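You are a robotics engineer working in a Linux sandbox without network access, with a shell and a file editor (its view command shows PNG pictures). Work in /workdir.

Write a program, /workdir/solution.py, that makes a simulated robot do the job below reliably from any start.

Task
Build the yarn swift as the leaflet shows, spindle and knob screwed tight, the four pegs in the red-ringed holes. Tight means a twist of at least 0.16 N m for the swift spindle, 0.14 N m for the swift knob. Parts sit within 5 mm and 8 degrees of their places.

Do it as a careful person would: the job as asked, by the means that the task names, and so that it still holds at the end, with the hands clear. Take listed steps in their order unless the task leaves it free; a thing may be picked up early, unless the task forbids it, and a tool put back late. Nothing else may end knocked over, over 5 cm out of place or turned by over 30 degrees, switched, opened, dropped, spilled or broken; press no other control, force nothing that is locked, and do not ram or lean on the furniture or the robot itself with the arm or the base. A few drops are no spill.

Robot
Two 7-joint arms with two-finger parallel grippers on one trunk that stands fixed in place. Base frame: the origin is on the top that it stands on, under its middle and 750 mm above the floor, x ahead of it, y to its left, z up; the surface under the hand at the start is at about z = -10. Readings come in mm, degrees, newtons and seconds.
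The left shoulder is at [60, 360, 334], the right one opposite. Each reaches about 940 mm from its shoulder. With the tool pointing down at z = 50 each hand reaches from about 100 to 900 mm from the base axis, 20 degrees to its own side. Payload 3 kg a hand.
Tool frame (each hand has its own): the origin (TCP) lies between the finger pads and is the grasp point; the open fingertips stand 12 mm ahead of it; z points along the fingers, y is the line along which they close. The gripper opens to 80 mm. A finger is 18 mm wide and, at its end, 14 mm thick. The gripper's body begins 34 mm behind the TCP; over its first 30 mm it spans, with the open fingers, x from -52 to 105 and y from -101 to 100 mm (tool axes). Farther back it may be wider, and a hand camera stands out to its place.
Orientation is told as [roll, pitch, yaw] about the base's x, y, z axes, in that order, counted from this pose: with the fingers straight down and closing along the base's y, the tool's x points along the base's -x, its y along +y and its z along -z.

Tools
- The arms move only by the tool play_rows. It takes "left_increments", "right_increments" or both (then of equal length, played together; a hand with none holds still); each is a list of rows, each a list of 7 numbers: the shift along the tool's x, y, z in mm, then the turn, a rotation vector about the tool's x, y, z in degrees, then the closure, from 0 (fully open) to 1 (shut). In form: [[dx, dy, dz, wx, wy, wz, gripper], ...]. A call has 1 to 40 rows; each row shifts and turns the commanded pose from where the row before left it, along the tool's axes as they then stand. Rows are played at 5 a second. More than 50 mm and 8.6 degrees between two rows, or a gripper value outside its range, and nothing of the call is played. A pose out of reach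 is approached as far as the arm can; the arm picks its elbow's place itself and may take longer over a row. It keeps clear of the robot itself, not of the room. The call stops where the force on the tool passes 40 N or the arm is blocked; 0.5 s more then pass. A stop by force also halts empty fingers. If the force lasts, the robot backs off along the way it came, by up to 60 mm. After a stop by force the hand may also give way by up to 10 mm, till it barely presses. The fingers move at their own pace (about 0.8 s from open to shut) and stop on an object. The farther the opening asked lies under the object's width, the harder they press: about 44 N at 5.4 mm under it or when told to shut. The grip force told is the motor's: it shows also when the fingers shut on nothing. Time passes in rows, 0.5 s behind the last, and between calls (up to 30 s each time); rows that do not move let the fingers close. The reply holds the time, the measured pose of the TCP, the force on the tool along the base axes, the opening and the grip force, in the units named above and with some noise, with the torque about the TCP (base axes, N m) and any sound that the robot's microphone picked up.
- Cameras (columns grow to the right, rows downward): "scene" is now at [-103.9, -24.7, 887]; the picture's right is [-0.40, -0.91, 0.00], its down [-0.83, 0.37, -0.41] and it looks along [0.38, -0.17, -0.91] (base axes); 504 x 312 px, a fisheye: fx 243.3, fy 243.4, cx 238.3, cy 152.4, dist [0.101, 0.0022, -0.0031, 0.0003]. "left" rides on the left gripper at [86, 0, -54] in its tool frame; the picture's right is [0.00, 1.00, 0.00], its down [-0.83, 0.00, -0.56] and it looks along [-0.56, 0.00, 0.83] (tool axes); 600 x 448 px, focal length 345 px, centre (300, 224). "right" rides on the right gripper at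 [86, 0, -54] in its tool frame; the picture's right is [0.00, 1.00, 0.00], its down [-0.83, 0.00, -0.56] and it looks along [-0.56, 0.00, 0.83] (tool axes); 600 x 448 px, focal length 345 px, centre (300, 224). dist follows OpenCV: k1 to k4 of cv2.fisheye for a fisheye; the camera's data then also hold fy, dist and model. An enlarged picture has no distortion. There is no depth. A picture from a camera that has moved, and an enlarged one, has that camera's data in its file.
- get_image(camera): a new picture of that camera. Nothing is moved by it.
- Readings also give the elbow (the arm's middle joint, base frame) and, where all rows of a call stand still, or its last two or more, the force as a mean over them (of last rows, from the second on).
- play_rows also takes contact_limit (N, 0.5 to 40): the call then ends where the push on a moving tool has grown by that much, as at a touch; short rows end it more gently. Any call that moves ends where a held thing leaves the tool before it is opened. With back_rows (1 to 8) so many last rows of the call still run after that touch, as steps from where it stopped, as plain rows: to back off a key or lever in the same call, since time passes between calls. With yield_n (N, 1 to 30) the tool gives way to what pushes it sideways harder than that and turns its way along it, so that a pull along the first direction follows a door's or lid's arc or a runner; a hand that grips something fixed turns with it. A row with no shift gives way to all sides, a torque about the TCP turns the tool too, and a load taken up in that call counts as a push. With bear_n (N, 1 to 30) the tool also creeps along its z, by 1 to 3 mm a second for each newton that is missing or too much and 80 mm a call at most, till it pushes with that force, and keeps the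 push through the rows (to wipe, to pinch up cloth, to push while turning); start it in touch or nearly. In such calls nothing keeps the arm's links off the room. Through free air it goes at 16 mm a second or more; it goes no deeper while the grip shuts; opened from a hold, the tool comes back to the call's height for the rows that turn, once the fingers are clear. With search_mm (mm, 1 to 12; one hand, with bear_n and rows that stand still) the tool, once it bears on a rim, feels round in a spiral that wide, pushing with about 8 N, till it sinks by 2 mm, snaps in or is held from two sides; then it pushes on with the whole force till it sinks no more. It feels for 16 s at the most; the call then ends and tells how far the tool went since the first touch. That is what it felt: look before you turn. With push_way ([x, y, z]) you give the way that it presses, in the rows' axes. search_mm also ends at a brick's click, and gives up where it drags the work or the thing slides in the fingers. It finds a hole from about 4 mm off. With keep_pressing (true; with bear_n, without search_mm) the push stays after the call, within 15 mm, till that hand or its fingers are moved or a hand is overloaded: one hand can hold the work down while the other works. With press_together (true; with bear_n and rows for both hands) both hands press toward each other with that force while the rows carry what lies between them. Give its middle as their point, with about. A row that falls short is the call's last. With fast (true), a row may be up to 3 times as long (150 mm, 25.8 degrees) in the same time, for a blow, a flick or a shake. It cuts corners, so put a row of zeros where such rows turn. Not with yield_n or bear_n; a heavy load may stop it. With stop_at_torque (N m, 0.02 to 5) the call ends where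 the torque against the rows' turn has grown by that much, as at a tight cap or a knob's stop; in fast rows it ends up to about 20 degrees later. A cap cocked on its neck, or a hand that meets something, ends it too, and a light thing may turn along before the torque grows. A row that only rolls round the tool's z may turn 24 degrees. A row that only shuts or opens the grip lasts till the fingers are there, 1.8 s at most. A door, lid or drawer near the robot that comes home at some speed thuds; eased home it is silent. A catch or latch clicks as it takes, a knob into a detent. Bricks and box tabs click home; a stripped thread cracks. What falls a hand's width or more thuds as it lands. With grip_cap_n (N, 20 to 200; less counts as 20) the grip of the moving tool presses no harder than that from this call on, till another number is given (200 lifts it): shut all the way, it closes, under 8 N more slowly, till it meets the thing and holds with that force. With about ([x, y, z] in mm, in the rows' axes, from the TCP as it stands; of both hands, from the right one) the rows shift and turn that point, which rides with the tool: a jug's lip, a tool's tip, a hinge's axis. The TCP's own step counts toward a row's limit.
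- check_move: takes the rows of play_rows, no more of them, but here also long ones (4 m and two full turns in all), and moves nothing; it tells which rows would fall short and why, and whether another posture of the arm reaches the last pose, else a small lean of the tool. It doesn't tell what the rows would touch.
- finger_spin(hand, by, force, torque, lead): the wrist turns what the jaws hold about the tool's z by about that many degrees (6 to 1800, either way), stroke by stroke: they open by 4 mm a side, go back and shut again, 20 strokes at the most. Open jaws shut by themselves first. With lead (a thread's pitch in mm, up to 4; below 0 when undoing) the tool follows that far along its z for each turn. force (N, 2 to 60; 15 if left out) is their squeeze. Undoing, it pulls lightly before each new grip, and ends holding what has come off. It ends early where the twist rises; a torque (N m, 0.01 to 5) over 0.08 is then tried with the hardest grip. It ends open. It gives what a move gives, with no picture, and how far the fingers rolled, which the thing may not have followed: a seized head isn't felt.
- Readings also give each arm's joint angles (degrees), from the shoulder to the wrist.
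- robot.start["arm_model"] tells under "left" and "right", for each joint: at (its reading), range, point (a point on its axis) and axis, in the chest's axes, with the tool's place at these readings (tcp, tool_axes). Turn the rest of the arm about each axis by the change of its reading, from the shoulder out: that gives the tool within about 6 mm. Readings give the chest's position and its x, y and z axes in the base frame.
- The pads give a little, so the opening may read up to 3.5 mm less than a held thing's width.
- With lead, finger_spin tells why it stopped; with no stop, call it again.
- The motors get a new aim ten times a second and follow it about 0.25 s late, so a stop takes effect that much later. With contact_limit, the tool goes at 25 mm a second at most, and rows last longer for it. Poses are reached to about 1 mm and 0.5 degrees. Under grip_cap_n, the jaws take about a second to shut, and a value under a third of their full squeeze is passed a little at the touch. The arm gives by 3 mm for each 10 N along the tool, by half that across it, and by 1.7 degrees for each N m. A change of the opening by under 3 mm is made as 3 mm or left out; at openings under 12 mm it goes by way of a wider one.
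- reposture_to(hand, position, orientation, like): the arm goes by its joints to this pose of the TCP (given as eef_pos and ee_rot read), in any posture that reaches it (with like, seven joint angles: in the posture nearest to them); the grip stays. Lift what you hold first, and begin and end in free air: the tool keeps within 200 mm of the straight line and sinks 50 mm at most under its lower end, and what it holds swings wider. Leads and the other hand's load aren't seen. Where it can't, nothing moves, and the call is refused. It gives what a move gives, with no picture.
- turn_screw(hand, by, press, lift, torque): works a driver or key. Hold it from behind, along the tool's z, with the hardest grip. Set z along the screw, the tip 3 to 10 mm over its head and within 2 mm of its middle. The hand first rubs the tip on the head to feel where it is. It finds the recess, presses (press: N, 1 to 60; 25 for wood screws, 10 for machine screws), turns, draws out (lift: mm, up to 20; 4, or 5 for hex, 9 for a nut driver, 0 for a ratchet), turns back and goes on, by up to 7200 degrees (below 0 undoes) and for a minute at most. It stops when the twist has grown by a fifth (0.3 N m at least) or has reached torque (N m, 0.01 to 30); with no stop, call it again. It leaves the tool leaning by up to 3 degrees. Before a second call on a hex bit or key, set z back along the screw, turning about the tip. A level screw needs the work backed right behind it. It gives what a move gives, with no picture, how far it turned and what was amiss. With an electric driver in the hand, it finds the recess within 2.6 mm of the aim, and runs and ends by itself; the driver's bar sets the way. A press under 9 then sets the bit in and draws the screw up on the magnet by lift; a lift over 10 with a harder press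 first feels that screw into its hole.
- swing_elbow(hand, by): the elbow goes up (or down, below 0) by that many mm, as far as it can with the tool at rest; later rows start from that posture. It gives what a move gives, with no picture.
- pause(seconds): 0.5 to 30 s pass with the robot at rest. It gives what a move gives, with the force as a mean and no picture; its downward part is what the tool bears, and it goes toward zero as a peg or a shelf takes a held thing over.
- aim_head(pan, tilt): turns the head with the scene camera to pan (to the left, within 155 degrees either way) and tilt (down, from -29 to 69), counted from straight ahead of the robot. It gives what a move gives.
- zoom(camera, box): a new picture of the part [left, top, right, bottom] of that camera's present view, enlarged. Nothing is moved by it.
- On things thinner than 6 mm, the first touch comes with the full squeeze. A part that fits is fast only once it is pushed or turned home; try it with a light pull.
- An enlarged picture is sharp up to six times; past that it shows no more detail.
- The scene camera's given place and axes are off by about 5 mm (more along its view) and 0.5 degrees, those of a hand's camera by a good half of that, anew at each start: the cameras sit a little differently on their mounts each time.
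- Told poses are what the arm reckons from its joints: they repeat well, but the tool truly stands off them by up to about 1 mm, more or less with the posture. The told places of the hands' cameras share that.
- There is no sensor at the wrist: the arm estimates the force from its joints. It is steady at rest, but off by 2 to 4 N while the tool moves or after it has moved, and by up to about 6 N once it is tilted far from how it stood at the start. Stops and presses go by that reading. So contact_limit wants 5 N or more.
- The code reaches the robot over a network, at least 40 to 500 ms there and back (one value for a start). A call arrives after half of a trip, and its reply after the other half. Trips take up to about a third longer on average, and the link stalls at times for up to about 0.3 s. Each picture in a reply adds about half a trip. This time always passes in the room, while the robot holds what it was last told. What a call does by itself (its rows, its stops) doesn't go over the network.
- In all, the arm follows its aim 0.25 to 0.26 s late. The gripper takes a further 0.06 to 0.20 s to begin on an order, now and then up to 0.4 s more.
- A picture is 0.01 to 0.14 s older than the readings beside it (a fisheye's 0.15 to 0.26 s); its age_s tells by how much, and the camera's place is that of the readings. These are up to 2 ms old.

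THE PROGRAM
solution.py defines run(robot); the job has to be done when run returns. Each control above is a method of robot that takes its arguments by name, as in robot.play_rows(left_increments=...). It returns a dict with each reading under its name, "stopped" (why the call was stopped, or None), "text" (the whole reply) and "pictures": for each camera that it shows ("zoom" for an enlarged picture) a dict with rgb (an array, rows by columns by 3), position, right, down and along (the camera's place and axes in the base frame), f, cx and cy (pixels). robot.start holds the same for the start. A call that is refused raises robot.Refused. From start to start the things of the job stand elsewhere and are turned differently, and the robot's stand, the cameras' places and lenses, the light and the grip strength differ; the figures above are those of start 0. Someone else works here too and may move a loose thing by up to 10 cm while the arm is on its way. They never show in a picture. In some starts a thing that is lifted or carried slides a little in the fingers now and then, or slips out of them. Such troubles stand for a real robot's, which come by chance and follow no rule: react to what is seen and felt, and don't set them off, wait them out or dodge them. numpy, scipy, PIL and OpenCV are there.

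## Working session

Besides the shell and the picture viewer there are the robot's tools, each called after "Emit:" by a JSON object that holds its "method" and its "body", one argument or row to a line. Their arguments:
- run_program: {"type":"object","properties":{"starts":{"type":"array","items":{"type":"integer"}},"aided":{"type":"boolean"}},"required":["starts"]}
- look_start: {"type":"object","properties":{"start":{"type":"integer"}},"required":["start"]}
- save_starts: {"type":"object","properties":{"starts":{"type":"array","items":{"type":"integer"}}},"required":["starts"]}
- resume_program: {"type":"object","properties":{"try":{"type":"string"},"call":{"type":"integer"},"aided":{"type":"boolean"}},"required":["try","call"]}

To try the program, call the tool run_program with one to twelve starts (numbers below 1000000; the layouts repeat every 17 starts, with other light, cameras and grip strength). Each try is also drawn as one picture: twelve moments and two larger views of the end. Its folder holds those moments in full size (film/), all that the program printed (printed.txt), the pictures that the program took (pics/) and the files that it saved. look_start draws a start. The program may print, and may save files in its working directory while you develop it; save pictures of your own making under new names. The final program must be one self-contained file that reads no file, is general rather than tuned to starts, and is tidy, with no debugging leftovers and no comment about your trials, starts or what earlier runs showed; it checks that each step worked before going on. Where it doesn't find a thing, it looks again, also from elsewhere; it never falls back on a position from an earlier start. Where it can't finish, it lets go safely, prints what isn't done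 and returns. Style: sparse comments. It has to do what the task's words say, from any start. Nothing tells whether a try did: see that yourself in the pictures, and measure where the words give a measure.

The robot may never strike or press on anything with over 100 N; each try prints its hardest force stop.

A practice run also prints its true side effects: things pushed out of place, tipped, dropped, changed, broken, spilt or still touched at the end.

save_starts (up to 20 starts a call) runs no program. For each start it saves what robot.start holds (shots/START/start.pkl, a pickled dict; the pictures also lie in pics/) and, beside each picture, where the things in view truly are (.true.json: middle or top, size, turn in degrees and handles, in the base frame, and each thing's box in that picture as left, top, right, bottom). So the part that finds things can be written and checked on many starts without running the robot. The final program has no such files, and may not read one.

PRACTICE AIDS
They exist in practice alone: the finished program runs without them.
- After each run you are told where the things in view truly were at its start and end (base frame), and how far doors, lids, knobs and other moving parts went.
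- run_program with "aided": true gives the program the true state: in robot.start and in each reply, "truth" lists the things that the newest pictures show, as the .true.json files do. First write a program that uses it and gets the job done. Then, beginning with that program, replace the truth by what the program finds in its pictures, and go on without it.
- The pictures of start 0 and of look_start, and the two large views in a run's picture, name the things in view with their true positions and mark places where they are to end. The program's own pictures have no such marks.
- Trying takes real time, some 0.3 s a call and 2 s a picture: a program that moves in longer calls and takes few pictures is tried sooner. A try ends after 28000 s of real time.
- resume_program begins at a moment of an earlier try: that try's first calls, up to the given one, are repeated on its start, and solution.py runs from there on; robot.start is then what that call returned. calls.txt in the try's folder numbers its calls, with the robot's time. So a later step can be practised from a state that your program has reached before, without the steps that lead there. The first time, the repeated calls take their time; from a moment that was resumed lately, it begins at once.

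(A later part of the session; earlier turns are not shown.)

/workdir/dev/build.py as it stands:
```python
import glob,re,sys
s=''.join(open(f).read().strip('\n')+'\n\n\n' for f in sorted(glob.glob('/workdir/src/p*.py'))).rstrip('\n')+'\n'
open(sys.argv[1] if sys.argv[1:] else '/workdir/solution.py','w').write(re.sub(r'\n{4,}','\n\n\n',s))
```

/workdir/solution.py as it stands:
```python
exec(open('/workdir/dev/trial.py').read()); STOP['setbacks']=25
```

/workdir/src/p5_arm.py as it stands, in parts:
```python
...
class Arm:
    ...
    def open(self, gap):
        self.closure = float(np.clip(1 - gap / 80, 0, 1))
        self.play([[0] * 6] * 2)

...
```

```bash
cd /workdir && cat src/p7_handling.py
```

```text
# ---------------------------------------------------------------- taking and carrying

# Where the jaws may take a part: offset along its x, height, width between the pads, the hand's roll round x and its tilts.
GRIPS = {
    'spindle': [(0, 101, 12, 0, (0,)), (0, 42, 36, 0, (-90, -75, -105, -120)), (0, 30, 36, 0, (105, 120)),
                (0, 52, 36, 0, (-90, -75, -60, 90, 75, 60))],
    'washer': [(0, 9, 56, 0, (0, 12, -12))],
    'knob': [(0, 26, 32, 0, (0, 15, -15, 30)), (0, 23, 32, 0, (-47, -60, -90, 90, 120, 135, 165, -135)), (0, 18, 36, 90, (0,)),
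             (0, 18, 36, -90, (0,)), *((0, 16, 40, roll, (-90, -60, -45)) for roll in (45, -45, 135, -135))],
    'peg': [(0, 89, 13, 0, (0, 15, -15, 30, -30, 45, -45)),
            *((0, height, 13, 0, (-90, 90, 120, 135, -60)) for height in (48, 38, 65, 88))],
}
GRIPS['dark arm'] = GRIPS['pale arm'] = [(36, 15, 30, 0, (0,)), (46, 15, 30, 0, (0, 15, -15, 30)), (-60, 11, 22, 90, (0, -15)),
                                         (-60, 11, 22, -90, (0, -15)), (46, 7, 30, 180, (0, 15)), (-60, 15, 30, 0, (0,))]
# How far over its seat a held part leaves that seat in the camera's sight.
SIGHT = {'spindle': 55, 'washer': 80, 'dark arm': 60, 'pale arm': 60, 'knob': 32, 'peg': 42}
SCREWED = ('spindle', 'knob')
DETOUR, GRIP_CAP = 120., 38.
Option = namedtuple('Option', 'cost arm grip pose path aside posture', defaults=[np.inf] + [None] * 6)


class Grip(namedtuple('Grip', 'pose width opening cost skew')):
    def on(self, pose):
        """The tool's pose for taking a part that lies in the given one."""
        tool = pose @ self.pose
        return nudge(shift(tool[:3, 3]), [0, 0, 0, 0, 0, self.skew]) @ tool if self.skew else tool


def grips(thing, skew=0):
    """The grips on a part. With a skew, the closing jaws have to swing it into line."""
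    s = thing.scale
    return [Grip(shift(x * s, 0, height * s) @ spin(X, roll) @ DOWN @ spin(Y, tilt), width * s,
                 min(width * s + (12 if thing.kind == 'peg' and rank else 22) + skew ** 2 / 80, 80),
                 4 * rank + .5 * abs((tilt + 45) % 90 - 45) + abs(skew), skew)
            for rank, (x, height, width, roll, tilts) in enumerate(GRIPS[thing.kind]) for tilt in tilts]


def alike(thing, pose):
    """The poses in which a part looks as it does in this one."""
    return [pose @ spin(Z, angle) for angle in range(0, 360, 180 if thing.is_bar else 30)]


def receiving(thing):
    """The grip with which a hand takes a part over from the other one."""
    return grips(thing)[-1 if thing.is_bar else 0]


def leaves_room(thing, grip):
    """Whether a part can be taken over from this grip."""
    giver, taker = (place_balls(g.pose, np.vstack([HAND_BALLS, finger_balls(g.opening)])) for g in (grip, receiving(thing)))
    room = ball_distance(place_balls(np.array(alike(thing, np.eye(4))), taker), giver) - taker[:, 3]
    return room.min(1).max() > 12


def facing(thing, pose, model):
    """The turn about its own z that leaves a part's pose as good as it is and makes it face as the model does."""
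    angle = heading((inv(pose) @ model)[:3, 0])
    return spin(Z, 180 * round(angle / 180) if thing.is_bar else angle)


def paths(point, low, high):
    """Ways down to a point, as offsets from it, with their costs: straight, slanting in under a shoulder, or short."""
    out = outward(point)
    return [([high * Z, low * Z], 0), ([.6 * high * out + .75 * high * Z, low * Z], 8),
            ([.8 * high * out + (low + 15) * Z, low * Z], 16), ([(low + 25) * Z, low * Z], 24)]


class Handling(Cell):
    def approach(self, arm, grip, thing, poses, ways, solids, sidesteps=(0 * Z,)):
        """The best way for an arm to come down on a part in one of the poses, at first aside by one of the sidesteps."""
        best, room = Option(), np.minimum(thing.balls()[:, 3], solid_distance(thing.spine, solids))
        for (path, extra), pose, aside in itertools.product(ways, poses, sidesteps):
            tool, extra, aside = grip.on(pose), extra + grip.cost, pose[:3, :3] @ aside
            if extra >= best.cost or abs(tool[2, 1]) > .15 or lean(tool @ DOWN) > 54:
                continue
            balls, stops = place_balls(pose, thing.balls()), [path[0] + aside, path[1] + aside, path[1]]
            swept = balls[:, :3] + np.linspace(stops[:2], stops[1:], 6).reshape(-1, 1, 3)
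            if (solid_distance(swept, solids) > room).all():
                cost, q = arm.reach([shift(stop) @ tool for stop in stops] + [tool], grip.opening, solids, best.cost - extra)
                best = cheapest([best, Option(cost + extra, arm, grip, pose, path, aside, q)])
        return best

    def delivery(self, arm, grip, thing, seat):
        """The best way for an arm that has this grip on a part to bring it to its seat."""
        solids, extra = self.solids([thing] + self.every('spindle')), 0
        if thing.is_bar and grip.pose[0, 3] < 0:  # its middle hole is out of the camera's sight
            return Option()
        if thing.kind in SCREWED:
            axial = grips(thing)[0]
            extra = min(arm.reach([pose @ axial.pose], axial.opening, solids, rolling=True)[0] for pose in alike(thing, seat)[::4])
            if extra == np.inf:
                return Option()
        ways = paths(seat[:3, 3], SIGHT[thing.kind], 100)
        sidesteps = [75 * Y, -75 * Y] if thing.is_bar else [grip.pose[:3, 2] * [-60, -60, 0]]
        option = self.approach(arm, grip, thing, alike(thing, seat), ways, solids, sidesteps)
        return option._replace(cost=option.cost + 2 * extra)

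    def pickup(self, thing, seat):
        """The best way to take a part, if possible such that the same hand can fit it."""
        best, top = Option(), max(thing.edges(thing.spot + 1e3 * Z, 4)[:, 2])
        relayed = {arm: min(self.delivery(arm.other, grips(thing)[0], thing, seat).cost, DETOUR) for arm in self.arms}
        skews = (0, 30, -30, 55, -55) if thing.form == 'peg' else (0,)
        for grip, arm in itertools.product([grip for skew in skews for grip in grips(thing, skew)], self.arms):
            if 2 * grip.cost < best.cost and not (grip.skew and best.cost < 2 * DETOUR):
                ways = paths(thing.spot, max(top - (thing.pose @ grip.pose)[2, 3], 6) + 21, 170)
                option = self.approach(arm, grip, thing, alike(thing, thing.pose), ways, self.solids([thing]))
                if option.cost < best.cost:
                    onward = self.delivery(arm, grip, thing, seat).cost
                    if onward > DETOUR:
                        onward = DETOUR + relayed[arm] + 40 * (not leaves_room(thing, grip))
                    best = cheapest([best, option._replace(cost=option.cost + onward)])
        return best

    def close_on(self, arm, thing, grip):
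        arm.shut(GRIP_CAP)
        if not -4 < arm.gap - grip.width < 2.5:
            arm.open(grip.opening)
            raise Setback(f'the jaws missed the {thing.kind}')
        arm.load, arm.hold, arm.grip = thing, inv(grip.pose), grip._replace(skew=0)

    def release(self, arm):
        arm.load = None
        arm.open(arm.grip.opening)

    def take(self, thing, option):
        _, arm, grip, thing.pose, path, _, posture = option

        def grasp():
            tool = grip.on(thing.pose)
            return shift(0, 0, max(self.table + .7 + abs(tool[2, :3]) @ [9, 0, 12] - tool[2, 3], 0)) @ tool

        arm.open(grip.opening)
        arm.visit(posture)
        for offset in path:
            arm.go(shift(offset) @ grasp())
            if arm.faces(thing.middle) and not self.track(arm, thing):
                self.forget(thing)
                raise Setback(f'the {thing.kind} is gone')
            if not near(thing.pose, option.pose, 10, 8):
                raise Setback(f'the {thing.kind} has moved')
            arm.trail.append(grasp()[:3, 3] + offset)
        arm.go(shift(path[-1]) @ grasp(), exact=True)
        arm.go(grasp(), 8, exact=True)
        self.close_on(arm, thing, grip)
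        arm.hold = inv(grasp()) @ grip.on(thing.pose) @ arm.hold
        self.leave_stand(thing)
        arm.retreat()

    def inspect(self, arm, viewer=None):
        """Sees how the part now sits between an arm's fingers; tells whether that is about as expected."""
        thing, tool, expected = arm.load, arm.tool, arm.hold
        if not arm.gripping:
            raise Setback(f'the {thing.kind} slipped out')
        thing.pose = tool @ expected
        spread = [2, 2, 2, 1, 2, 1] if viewer else [2, .3, 2, .5, 2, .5]

        def refit(guess, margin, starts=lambda view: [np.eye(4)]):
            view = (viewer or arm).look(guess.spine[:3 if thing.kind == 'peg' and not viewer else None], margin)
            return guess.moved(*fit(view, [guess], spread, 3, tool, starts=starts(view)))

        def slides(view):
            spots, centred = carry(tool, np.mgrid[-15:16:1.5, :1, -15:19:1.5].reshape(3, -1).T), shift(-tool[:3, 3])
            moves = [move @ centred for turns in np.arange(-62, 63, 2).reshape(7, -1)
                     for move in search(view, thing.moved(centred), turns, spots, 1.2, 2, tool[:3, 1])]
            return [np.eye(4)] + [move for move in moves if clears_hand(thing.moved(move))]

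        def clears_hand(guess):
            return solid_distance(carry(tool, [arm.mount[:3, 3], (0, 0, -55), (-34, 0, -66)]), guess.solids()).min() > 14

        found = refit(thing, 28)
        if found.score < .65:
            slid = refit(thing, 70, slides)
            if not near(slid.pose, found.pose, 1.5, 1.5):
                slid = refit(slid, 28)
                found = slid if slid.score > found.score + .06 and clears_hand(slid) else found
        if found.score < .3:
            raise Setback(f'the {thing.kind} is not seen in the hand')
        thing.pose, thing.score, arm.hold = found.pose, found.score, inv(tool) @ found.pose
        return near(inv(arm.hold), inv(expected), 8, 6)

    def hand_over(self, giver):
        """Passes a part to the other hand, which takes it by its top; tells whether there was room for that."""
        thing, taker, grip = giver.load, giver.other, receiving(giver.load)
        solids, back, best = self.solids(), shift(0, 0, -80), (np.inf, None, None)
        spots = [(380, 0, 330), (330, 0, 420), (420, 80, 420)]
        for tilt, spot, turn in itertools.product((45, 20, 85), spots, range(0, 360, 90)):
            tool = shift(spot) @ spin(X, -tilt * giver.side) @ spin(Z, turn) @ DOWN
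            _, toward, up = (tool @ giver.hold)[:3, 2]
            if up < -.2 or toward * taker.side < .2 or best[0] < 15:
                continue
            cost, q = giver.reach([tool @ back, tool], giver.grip.opening, solids)
            if cost < best[0]:
                q = giver.linkage.follow(q[None], tool)[0][0]
                body = giver.body(q)[:-len(thing.balls())]
                for pose in alike(thing, tool @ giver.hold):
                    more, posture = taker.reach([pose @ grip.pose @ back, pose @ grip.pose], grip.opening, solids, other=body)
                    best = cheapest([best, (cost + more, q, posture)])
        if best[0] == np.inf:
            return False
        giver.visit(best[1])
        taker.open(grip.opening)
        taker.travel(best[2])
        for distance in (45, 0):
            if not self.inspect(giver, taker):
                raise Setback(f'the {thing.kind} slid in the fingers')
            taker.trail.append(taker.tool[:3, 3])
            thing.pose = thing.pose @ facing(thing, thing.pose, taker.tool @ inv(grip.pose))
            taker.go(thing.pose @ grip.pose @ shift(0, 0, -distance), 12, exact=True)
        self.close_on(taker, thing, grip)
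        self.release(giver)
        giver.move(giver.tool @ back)
        taker.trail = []
        giver.park()
        return True

    def set_down(self, arm, seat):
        """Lays the held part on the table, where it can be taken anew with a grip that suits its seat."""
        thing, solids, foot = arm.load, self.solids(), self.built[0]
        grip = arm.grip._replace(pose=inv(arm.hold))
        rests = [scaled(T, self.scale) for form, T, _, _ in RESTS[thing.kind] if form == thing.kind]
        rests = [shift(0, 0, T[2, 3]) @ spin(Z, turn) @ spin(rotvec(T)) for T in rests
                 for turn in range(0, 360, 45 if thing.is_bar or lean(T) > 45 else 360)]
        spots = np.mgrid[160:561:40, -480:481:40, :1].reshape(3, -1).T + self.table * Z
        spots = spots[self.on_table(spots, 230 if thing.is_bar else 130)]
        away = norm(spots - foot.spot, axis=1)
        room = np.minimum(solid_distance(spots + 20 * Z, solids), away - 190)
        options = []
        for spot, rest in itertools.product(spots[np.argsort(.1 * away - np.minimum(room, 100))], rests):
            pose = shift(spot) @ rest
            if len(options) < 14 and solid_distance(carry(pose, thing.balls()[:, :3]), solids).min() > 45:
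                option = self.approach(arm, grip, thing, alike(thing, pose), paths(spot, 40, 170)[:1], solids)
                if option.arm:
                    thing.pose = option.pose
                    options.append(option._replace(cost=option.cost + min(self.pickup(thing, seat).cost, 500)))
        option = cheapest(options, Option())
        if not option.arm:
            raise Setback(f'no room to set the {thing.kind} down')
        arm.visit(option.posture)
        for offset in option.path:
            arm.go(shift(offset) @ option.pose @ grip.pose)
            arm.trail.append(arm.tool[:3, 3])
        arm.lower(shift(0, 0, -.5) @ option.pose @ grip.pose, 6)
        self.release(arm)
        thing.pose = option.pose
        arm.retreat()
```

```bash
cd /workdir && cat src/p8_job.py
```

```text
# ---------------------------------------------------------------- the job

ORDER = ['spindle', 'washer', 'dark arm', 'pale arm', 'knob'] + ['peg'] * 4
# Over the table: where a part's underside ends up, and where it begins to enter.
HEIGHTS = {'spindle': (56, 70), 'washer': (141.3, 181), 'dark arm': (145.3, 181), 'pale arm': (145.3, 181),
           'knob': (169.3, 181), 'peg': (151.3, 167.3)}
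# The thread's pitch, its length, and the twist that is asked for.
THREADS = {'spindle': (1.5, 10, .16), 'knob': (1.25, 7.7, .14)}
FIRST_TURN, SCREW_GRIP, SEATED, PATIENCE = 240., 30., 2.5, 15


class Job(Handling):
    def __init__(self, robot):
        super().__init__(robot)
        self.cross, self.holes, self.threaded = 0., [0, 90, 180, 270], None

    def loose(self, kind):
        return [thing for thing in self.every(kind) if thing not in self.built]

    def seat(self, kind, hole=None):
        """Where a part belongs, as the swift now stands."""
        middle = shift(self.built[0].at(0, 0, HEIGHTS[kind][0]))
        if kind == 'peg':
            return middle @ spin(Z, self.cross + (self.holes[0] if hole is None else hole)) @ shift(Bar.RINGED * self.scale, 0, 0)
        return middle @ spin(Z, self.cross + 90 * (kind == 'pale arm'))

    def tell_bars_apart(self):
        bars = sorted(self.loose('dark arm') + self.loose('pale arm'), key=lambda bar: bar.paleness)
        if len(bars) == 2 and all(lean(bar.pose) < 10 for bar in bars):
            for bar, kind in zip(bars, ('dark arm', 'pale arm')):
                bar.kind = bar.form = kind

    def choose_cross(self):
        """Settles the angle of the arms that leaves the most room for what follows; tells whether the knob stays in reach."""
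        real, options = self.things, []
        parts = [thing for kind in ORDER[2:5] for thing in self.loose(kind)]
        pegs = sorted(self.loose('peg'), key=lambda peg: -solid_distance(peg.middle, FIXTURES[4:]))
        for self.cross in range(0, 180, 15):
            self.things, cost, knob_free = list(real), 0, True
            for thing, hole in zip(parts + pegs, [0] * len(parts) + self.holes):
                if cost > cheapest(options)[0]:
                    break
                placed = Thing(thing.kind, thing.kind, self.seat(thing.kind, hole), thing.scale)
                effort = min(self.pickup(thing, placed.pose).cost, 60 if thing.kind == 'knob' else 400)
                cost += effort
                knob_free &= thing.kind != 'knob' or effort < 60
                self.things.remove(thing)
                if thing.is_bar:
                    cost += np.maximum(60 - solid_distance(placed.spine[[0, -1]], self.solids(parts + pegs)), 0).sum()
                self.things.append(placed)
            options.append((cost, self.cross, knob_free))
        self.things = real
        _, self.cross, knob_free = cheapest(options)
        return knob_free

    @property
    def hub(self):
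        return shift(self.built[0].at(0, 0, 145))

    def tipped(self, angle):
        """The move by which the cross tips, within its play, toward the next peg's hole."""
        return nudge(self.hub @ spin(Z, self.cross + self.holes[0]), [0, 0, 0, 0, angle, 0])

    def watch(self, arm, kind):
        """Brings the swift's place and the angle of its arms up to date; returns the picture and a part's seat in it."""
        marks = [thing for thing in self.built if thing.kind == 'spindle' or thing.is_bar] or self.built
        seat, (tip, tips) = self.seat(kind), (1, (0, 3, -3)) if kind == 'peg' else (.05, (0,))
        view = arm.look(seat[:3, 3] + 16 * Z, {'spindle': 70, 'pale arm': 55}.get(kind, 40))
        sight = unit(seat[:3, 3] - view.eye)
        depth = 3 if sight[2] < -.5 or kind == 'peg' else .05  # a level view tells the stud's distance poorly
        move, score = fit(view, marks, [depth, 3, .1, tip, tip, 3], 5, self.hub @ spin(Z, heading(sight)),
                          self.seen_solids(marks), map(self.tipped, tips))
        if score < .35:
            self.find_swift(arm)
            raise Setback('the swift is not where it was')
        seen = move @ seat
        self.follow_swift(shift(*seen[:2, 3], 0) @ spin(Z, heading(move[:3, 0])) @ shift(*-seat[:2, 3], 0))
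        return view, seen

    def follow_swift(self, move):
        for thing in self.built:
            thing.pose = move @ thing.pose
        self.cross += heading(move[:3, 0])

    def find_swift(self, arm):
        """Looks from higher up where the foot stands and how far the arms have spun."""
        arm.retreat()
        foot, view, solids = self.built[0], arm.look(), self.seen_solids(self.built)
        for found in self.candidates(view, 'foot', RESTS['foot'][0], solids, foot.spot[:2] + [[-130], [130]], 4)[:1]:
            self.follow_swift(shift(*(found.spot - foot.spot)[:2], 0))
        bars = [thing for thing in self.built if thing.is_bar]
        if bars:
            starts = [nudge(self.hub, [0, 0, 0, 0, 0, angle]) for angle in range(-44, 45, 4)]
            move, score = fit(view, bars, [1, 1, 0, 0, 0, 3], 7, self.hub, solids, starts)
            if score > .3:
                self.follow_swift(move)

    def turn_cross(self, thing):
        """Spins the cross out of a part's way, with open jaws astride one arm; tells whether that was of use."""
        cross = [part for part in self.built if part.is_bar or part.kind == 'peg']
        solids, above, best = self.solids(self.built), shift(0, 0, 120), (2 * DETOUR, None)

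        def astride(hole, roll):
            return self.seat('peg', hole) @ shift(0, 0, 12) @ spin(Z, roll) @ DOWN

        for angle in range(-90, 91, 15) if cross else ():
            turns = np.array([nudge(self.hub, [0, 0, 0, 0, 0, part]) for part in np.linspace(0, angle, 31)])
            if min(solid_distance(carry(turns, part.spine), solids).min() for part in cross) < 30:
                continue
            self.follow_swift(turns[-1])
            effort = self.pickup(thing, self.seat(thing.kind)).cost + .1 * abs(angle)
            self.follow_swift(inv(turns[-1]))
            for arm, *hold in itertools.product(self.arms, self.holes if len(cross) > 1 else (0, 180), (0, 180)):
                if effort < best[0]:
                    sweep = turns[::10] @ astride(*hold)
                    cost, q = arm.reach([above @ sweep[0], *sweep, above @ sweep[-1]], 48, solids)
                    best = cheapest([best, (effort + cost, arm, q, hold, turns)])
        if not best[1]:
            return False
        _, arm, posture, hold, turns = best
        arm.open(48)
        arm.visit(posture)
        self.find_swift(arm)
        arm.go(above @ astride(*hold))
        arm.trail.append(arm.tool[:3, 3])
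        arm.go(astride(*hold), 8)
        start = arm.tool
        arm.trace(turns @ start, contact_limit=12)
        arm.trail = [arm.tool[:3, 3] + above[:3, 3]]
        self.follow_swift(nudge(self.hub, [0, 0, 0, 0, 0, rotvec(arm.tool @ inv(start))[2]]))
        self.find_swift(arm)
        return True

    def measure(self, view, seat, thing, heights=(0, 4, 8, 12)):
        """How far a part stands proud of its seat; infinite if it is not seen there."""
        tip, turn = 3 if thing.kind == 'peg' else 1 if thing.is_bar else .3, 2 * thing.is_bar
        guess = Thing(thing.kind, thing.kind, seat, self.scale)
        move, thing.score = fit(view, [guess], [.4, .4, 3, tip, tip, turn], 3, shift(guess.at(0, 0, 12)),
                                self.seen_solids([thing]), [shift(0, 0, height) for height in heights])
        if thing.score < .3:
            return np.inf
        thing.pose = move @ seat
        return thing.spot[2] - seat[2, 3]

    def bring(self, thing):
        """Gets a part into a hand that can fit it; returns the way to its seat."""
        passed = False
        for _ in range(5):
            seat = self.seat(thing.kind)
            arm = self.holder(thing)
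            option = self.delivery(arm, arm.grip._replace(pose=inv(arm.hold)), thing, seat)
            if option.cost < DETOUR:
                return option
            worthwhile = self.delivery(arm.other, grips(thing)[0], thing, seat).cost < DETOUR or lean(arm.hold @ DOWN) > 55
            passed = worthwhile and not passed and self.hand_over(arm)
            if not passed:
                self.set_down(arm, seat)
        raise Setback(f'the {thing.kind} cannot be brought to its place')

    def holder(self, thing):
        """Has a part taken, unless it is held already, and looked at; returns that arm."""
        arm = next((arm for arm in self.arms if arm.load is thing), None) or self.fetch(thing)
        self.inspect(arm)
        return arm

    def fetch(self, thing):
        thing.misses += 1
        if thing.misses > 5:
            self.forget(thing)
            self.mirages.append(thing)
            raise Setback(f'the {thing.kind} cannot be taken')
        option = self.pickup(thing, self.seat(thing.kind))
        if option.cost > 2 * DETOUR and self.turn_cross(thing) or not option.arm:
            thing.pose = thing.pose @ spin(Z, 0 if thing.is_bar else 10)
            raise Setback(f'the {thing.kind} cannot be reached')
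        self.take(thing, option)
        thing.misses = 0
        return option.arm

    def carrying(self, arm, offset):
        """The tool's pose that puts the held part at an offset from its seat."""
        seat = self.seat(arm.load.kind)
        return shift(offset) @ seat @ facing(arm.load, seat, arm.tool @ arm.hold) @ inv(arm.hold)

    def insert(self, thing, option):
        """Lines the held part up by sight and lowers it till it sits, or till its thread is about to take."""
        arm, kind = option.arm, thing.kind
        arm.visit(option.posture)
        for last, offset in enumerate(option.path):
            arm.go(self.carrying(arm, offset + option.aside))
            arm.trail.append(self.carrying(arm, offset)[:3, 3])
            if not self.inspect(arm):
                raise Setback(f'the {kind} slid in the fingers')
            if last or arm.faces(option.pose[:3, 3]):
                view, seat = self.watch(arm, kind)
        if kind == 'peg':
            holes = carry(seat, np.array([(x - Bar.RINGED, 0, 16) for x in Bar.HOLES]) * self.scale)
            if Bar.HOLES[np.argmax([redness(view, hole, self.scale) for hole in holes])] != Bar.RINGED:
                raise Setback('the hole under the peg has no red ring')
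        gap = np.diff(HEIGHTS[kind])[0] * self.scale
        if kind in SCREWED:
            arm.go(self.carrying(arm, (gap + 20) * Z))
            arm.turn_about(self.seat(kind)[:3, 3], -max(self.first_turn(arm) - arm.roll_left, 0))
        rest, beyond = (THREADS[kind][1] * self.scale, 2.5) if kind in SCREWED else (1., 1.)
        for aside in np.vstack([0 * Z, circle(1.3, 0, 1)[::2, :3], circle(2.6, 0, 2)[:, :3]]):
            arm.go(self.carrying(arm, aside + (gap + 6) * Z), exact=True)
            short = arm.lower(self.carrying(arm, aside + (rest - beyond) * Z), 7)
            if not arm.gripping:
                break
            if short < beyond + 2:
                return
        arm.barred.append(arm.tool)
        raise Setback(f'the {kind} did not go in')

    @staticmethod
    def first_turn(arm):
        return FIRST_TURN if lean(arm.hold @ DOWN) < 4 else 0

    def press_home(self, arm, thing):
        """Lets go of an inserted part and sees that it is seated; pushes it harder if not."""
        for force in (15, 20, 25):
            if thing.kind == 'peg':
                arm.move(self.tipped(4) @ self.carrying(arm, -(5 + .3 * force) * Z), 1.5, contact_limit=force)
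                arm.move(self.carrying(arm, -Z), 2, contact_limit=12)
            elif force > 15:
                arm.lower(self.carrying(arm, -2 * Z), force / 2)
            self.release(arm)
            held, thing.pose = thing.pose, self.seat(thing.kind)
            proud = self.measure(*self.watch(arm, thing.kind), thing)
            if proud < SEATED + .1 * (force - 20):
                return
            self.close_on(arm, thing, arm.grip)
            arm.hold = inv(arm.tool) @ shift(0, 0, thing.spot[2] - held[2, 3]) @ held
        raise Setback(f'the {thing.kind} did not go home')

    def start_thread(self, arm, thing):
        turn = self.first_turn(arm)
        arm.turn_about(self.seat(thing.kind)[:3, 3], turn, THREADS[thing.kind][0] * turn / 360)
        self.release(arm)
        self.threaded = thing

    def screw(self, thing):
        """Turns a part down its thread, until the fingers slip on it with more than the twist asked for."""
        kind, s, seat = thing.kind, self.scale, self.seat(thing.kind)
        pitch, length, wanted = THREADS[kind]
        height, width = (125 * s - 33, 36 * s) if kind == 'spindle' else (26 * s, 32 * s)
        arm, proud = self.hover(thing, seat), thing.spot[2] - seat[2, 3]
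        for _ in range(16):
            arm.open(width + 20)
            arm.wind(STROKE[arm.side][0])
            proud = self.measure(arm.look(thing.spine, 32), seat, thing, (proud - 3, proud, proud + 3))
            if proud > length * s + 4:
                self.threaded = None
                raise Setback(f'the {kind} has come off its thread')
            arm.go(frame(seat[:3, 3] + (proud + height + 3) * Z, -Z, arm.tool[:3, 0]), 8, exact=True)
            arm.move(shift(0, 0, -3) @ arm.tool, 1.5, contact_limit=6)
            arm.shut(SCREW_GRIP)
            stroke = arm.roll_left - (160 if proud < .4 else 0)
            stiff = arm.roll(stroke, np.clip(proud, 0, pitch * stroke / 360), stop_at_torque=.45)
            if (stiff or proud < 1.2) and self.twist(arm, wanted + .04) > wanted:
                if proud < SEATED:
                    self.threaded = None
                    return
                arm.shut(SCREW_GRIP)
                arm.wind(STROKE[arm.side][0])
        raise Setback(f'the {kind} did not get tight')

    def hover(self, thing, seat):
        """An empty hand that points straight down on a part on its thread."""
        for arm in self.arms:
            if arm.trail and lean(arm.tool @ DOWN) < 4:
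                return arm
        option = cheapest(self.delivery(arm, grips(thing)[0], thing, seat) for arm in self.arms)
        if not option.arm:
            raise Setback(f'the {thing.kind} cannot be reached')
        option.arm.visit(option.posture)
        option.arm.open(60)
        for offset in option.path:
            option.arm.go(shift(offset + 10 * Z) @ option.pose @ option.grip.pose)
            option.arm.trail.append(option.arm.tool[:3, 3])
        return option.arm

    def twist(self, arm, wanted):
        """The twist that the gripped part withstands, read as the drop in torque when the jaws let go."""
        drops, opening = [0], arm.gap + 20
        while max(drops) < wanted and len(drops) <= (3 if max(drops) < .07 else 12):
            if arm.roll_left < 30:
                arm.open(opening)
                arm.wind(STROKE[arm.side][0])
            arm.shut(SCREW_GRIP)
            arm.roll(20, stop_at_torque=.5)
            for _ in range(3):
                arm.roll(.12)
            loaded = arm.reading('torque')[2]
            arm.open(opening)
            drops.append(loaded - arm.reading('torque')[2])
        return max(drops)

    def add(self, kind):
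        if not self.loose(kind):
            self.mirages = []
            raise Setback(f'the {kind} was not found')
        if kind == 'dark arm' and not any(arm.load for arm in self.arms):
            self.tell_bars_apart()
            if not self.choose_cross():
                self.set_down(self.holder(self.loose('knob')[0]), self.seat('knob'))
                self.choose_cross()
        for arm in self.arms:
            if arm.load and (arm.load.kind != kind or self.setbacks % 3 == 2):
                self.set_down(arm, self.seat(arm.load.kind))
        thing = self.threaded or next((arm.load for arm in self.arms if arm.load), None) or min(
            self.loose(kind), key=lambda thing: self.pickup(thing, self.seat(kind)).cost + 30 * thing.misses)
        if not self.threaded:
            option = self.bring(thing)
            self.insert(thing, option)
            (self.start_thread if kind in SCREWED else self.press_home)(option.arm, thing)
        if self.threaded:
            self.screw(thing)
        thing.pose = self.seat(kind)
        self.built.append(thing)
        if kind == 'peg':
            self.holes.pop(0)

    def recover(self):
        """Lets go of what is no longer held and backs out."""
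        for arm in self.arms:
            if arm.load:
                arm.play([[0] * 6] * 4)
                if not arm.gripping:
                    self.forget(arm.load)
                    arm.load = None
            if not arm.load and arm.closure == 1:
                arm.open(arm.gap + 20)
            arm.retreat()

    def build(self):
        for arm in self.arms:
            arm.rise(max(340 - arm.tool[2, 3], 0))
        while len(self.built) <= len(ORDER):
            try:
                if not self.built:
                    self.orient()
                self.survey(ORDER)
                self.add(ORDER[len(self.built) - 1])
                self.setbacks = 0
            except Setback:
                self.setbacks += 1
                if self.setbacks > PATIENCE:
                    raise
            finally:
                self.recover()

    def withdraw(self):
        """Puts down what is still held and takes the hands out of the way."""
        for arm in self.arms:
            with suppress(Setback):
                if arm.load:
                    self.set_down(arm, self.seat(arm.load.kind))
            if arm.load:
                arm.trail.append(arm.tool[:3, 3])
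                arm.lower(shift(0, 0, self.table - arm.tool[2, 3]) @ arm.tool, 6)
                self.release(arm)
                arm.retreat()
        with suppress(Setback):
            self.park()


def run(robot):
    job = Job(robot)
    try:
        job.build()
        print('The swift is built.')
    except (Setback, robot.Refused) as reason:
        print(f'Stopped: {reason}. Not fitted: {", ".join(ORDER[max(len(job.built) - 1, 0):])}.')
    job.withdraw()
```

```bash
cd /workdir && python dev/build.py /tmp/sol.py && python - <<'E'
import ast,re,collections
src=open('/tmp/sol.py').read()
t=ast.parse(src)
defs=set()
for n in ast.walk(t):
    if isinstance(n,(ast.FunctionDef,ast.ClassDef)): defs.add(n.name)
for n in t.body:
    if isinstance(n,ast.Assign):
        for m in ast.walk(n.targets[0]):
            if isinstance(m,ast.Name): defs.add(m.id)
words=collections.Counter(re.findall(r'[A-Za-z_]\w*',src))
print('once:',[d for d in defs if words[d]<2])
# attributes stored but never loaded
st=collections.Counter();ld=collections.Counter()
for n in ast.walk(t):
    if isinstance(n,ast.Attribute):
        (st if isinstance(n.ctx,ast.Store) else ld)[n.attr]+=1
print('attrs never read',[a for a in st if not ld[a]])
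# unused locals / args
for f in ast.walk(t):
    if isinstance(f,ast.FunctionDef):
        s={n.id for n in ast.walk(f) if isinstance(n,ast.Name) and isinstance(n.ctx,ast.Store)}|{a.arg for a in f.args.args}
        l={n.id for n in ast.walk(f) if isinstance(n,ast.Name) and isinstance(n.ctx,ast.Load)}
        u=s-l-{'_','self'}
        if u: print(f.name,u)
L=[len(l) for l in src.splitlines()]
print(len(L),'lines; >120:',sum(l>120 for l in L),'>130:',sum(l>130 for l in L),max(L))
for i,l in enumerate(src.splitlines(),1):
    if len(l)>120: print(i,len(l),l)
E
grep -n "open(\|print(" /tmp/sol.py | grep -v "arm.open\|taker.open\|def open"
```

```text
once: ['run']
attrs never read []
outline {'eye'}
holds {'y', 'x'}
1887 lines; >120: 39 >130: 5 133
180 127             parts += [circle(10.5, 22, step / 2, s * self.RINGED), stroke((-190, s * 15, back), (190, s * 15, back), step * 3),
181 127                       stroke((-15, s * 15, 11), (15, s * 15, 11), step), stroke((s * 17, -15, face), (s * 17, 15, face), step)]
185 126                           stroke((s * 15.2, y, 11), (s * 16, y, face), step), stroke((s * 190, y, 0), (s * 190, y, 22), step)]
238 128              ('knob', lying(19, 18, 152), 30, 2.), ('knob', lying(19, 18, 118), 20, 2.), ('knob', lying(18, 18, 180), 360, 2.)],
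347 125         return cv2.remap(patch, grid, None, cv2.INTER_LINEAR, borderMode=cv2.BORDER_REPLICATE).reshape(*pixels.shape[:-1], 3)
402 123     return [view.colour(np.vstack([hole + circle(radius * scale, 0, 3)[:, :3] for hole in holes])) for radius in (8.2, 13)]
463 129                 move, [solid for other in things if other is not thing for solid in other.solids()]), move) for thing in things])
491 132             score = cv2.remap(field, u, v, cv2.INTER_LINEAR).reshape(len(members), -1) @ wanted.ravel() / norm(wanted, axis=1).sum()
515 121         matches.append(cv2.filter2D(plan, -1, kernel / kernel[kernel > 0].sum(), borderType=cv2.BORDER_CONSTANT).ravel())
522 121         return np.minimum(5 * cv2.morphologyEx(plan[..., 1] / (plan[..., 0] + .3), cv2.MORPH_TOPHAT, np.ones((6, 6))), 1)
523 121     rims = [(*(TOP[:2] - inset), weight) for inset, weight in ((4, .6), (14, 1), (24, 1), (34, .6), (74, -2), (-36, -1))]
578 121     return np.vstack([stroke(*(np.add(line, (0, gap / 2, 0)) * (1, side, 1)), .6) for line in lines for side in (-1, 1)])
685 122     cost = abs(q) @ [.02, 0, .15, 0, .1, 0, 0] + 12 * (np.clip(1 - room / [25, 15, 25, 8, 25, 20, 25], 0, 1) ** 2).sum(-1)
803 122                 q = self.linkage.follow(np.atleast_2d(q), shift(distance * unit(Z + slant * outward(T[:3, 3]))) @ T)[0][0]
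805 123         for q1, (q2, q4), share in itertools.product(range(-30, 91, 30), ((-35, 138), (-10, 118), (-25, 110)), (0, .5, 1)):
966 126             uv = [self.lens['cx'], self.lens['cy']] + self.lens['f'] * (p[:, :2] + margin * np.array([[[-1]], [[1]]])) / depth
971 126         picture = self.cell.call('zoom', camera=self.name, box=np.round(box).astype(int).ravel().tolist())['pictures']['zoom']
1057 133             warp = np.array([[k, 0, picture['cx'] - .5 - k * (part['cx'] - .5)], [0, k, picture['cy'] - .5 - k * (part['cy'] - .5)]])
1128 131             streaks = find_streaks(view, self.table + 18, self.scale, lambda grid: free(grid) & (solid_distance(grid, solids) > 8))
1130 128                 view, thing, heading(T[:3, 0]) + turn + np.arange(-8, 9), spots[norm(spots - T[:3, 3], axis=1) < 70], slack, 4)]
1138 126             apart = solid_distance(guess.middle, others) > 7 and (solid_distance(edges, others) < -3).sum() < .15 * len(edges)
1148 125             if found.score > SURE and view.hides(found.spine + 25 * unit(view.eye - found.spine), view.blockers).mean() < .6:
1157 133         found = [(guess.score + .1 * (rest is RESTS[kind][0]) - norm(guess.middle - self.lost.get(kind, guess.middle)) / 2500, guess)
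1165 126             if tried < 2 and not any(old.form == guess.form and norm(old.middle - guess.middle) < 30 for old in self.mirages):
1241 122             aim = shift(top) @ spin(Z, heading(top - arm.linkage.shoulder) + turn) @ spin(Y, slant) @ spin(Z, roll) @ DOWN
1268 124 # Where the jaws may take a part: offset along its x, height, width between the pads, the hand's roll round x and its tilts.
1273 127     'knob': [(0, 26, 32, 0, (0, 15, -15, 30)), (0, 23, 32, 0, (-47, -60, -90, 90, 120, 135, 165, -135)), (0, 18, 36, 90, (0,)),
1278 127 GRIPS['dark arm'] = GRIPS['pale arm'] = [(36, 15, 30, 0, (0,)), (46, 15, 30, 0, (0, 15, -15, 30)), (-60, 11, 22, 90, (0, -15)),
1279 121                                          (-60, 11, 22, -90, (0, -15)), (46, 7, 30, 180, (0, 15)), (-60, 15, 30, 0, (0,))]
1315 124     giver, taker = (place_balls(g.pose, np.vstack([HAND_BALLS, finger_balls(g.opening)])) for g in (grip, receiving(thing)))
1335 121         """The best way for an arm to come down on a part in one of the poses, at first aside by one of the sidesteps."""
1344 125                 cost, q = arm.reach([shift(stop) @ tool for stop in stops] + [tool], grip.opening, solids, best.cost - extra)
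1355 131             extra = min(arm.reach([pose @ axial.pose], axial.opening, solids, rolling=True)[0] for pose in alike(thing, seat)[::4])
1433 121             return solid_distance(carry(tool, [arm.mount[:3, 3], (0, 0, -55), (-34, 0, -66)]), guess.solids()).min() > 14
1461 126                     more, posture = taker.reach([pose @ grip.pose @ back, pose @ grip.pose], grip.opening, solids, other=body)
1536 130             return middle @ spin(Z, self.cross + (self.holes[0] if hole is None else hole)) @ shift(Bar.RINGED * self.scale, 0, 0)
1546 126         """Settles the angle of the arms that leaves the most room for what follows; tells whether the knob stays in reach."""
1577 121         """Brings the swift's place and the angle of its arms up to date; returns the picture and a part's seat in it."""
1666 123             worthwhile = self.delivery(arm.other, grips(thing)[0], thing, seat).cost < DETOUR or lean(arm.hold @ DOWN) > 55
1884:        print('The swift is built.')
1886:        print(f'Stopped: {reason}. Not fitted: {", ".join(ORDER[max(len(job.built) - 1, 0):])}.')
```

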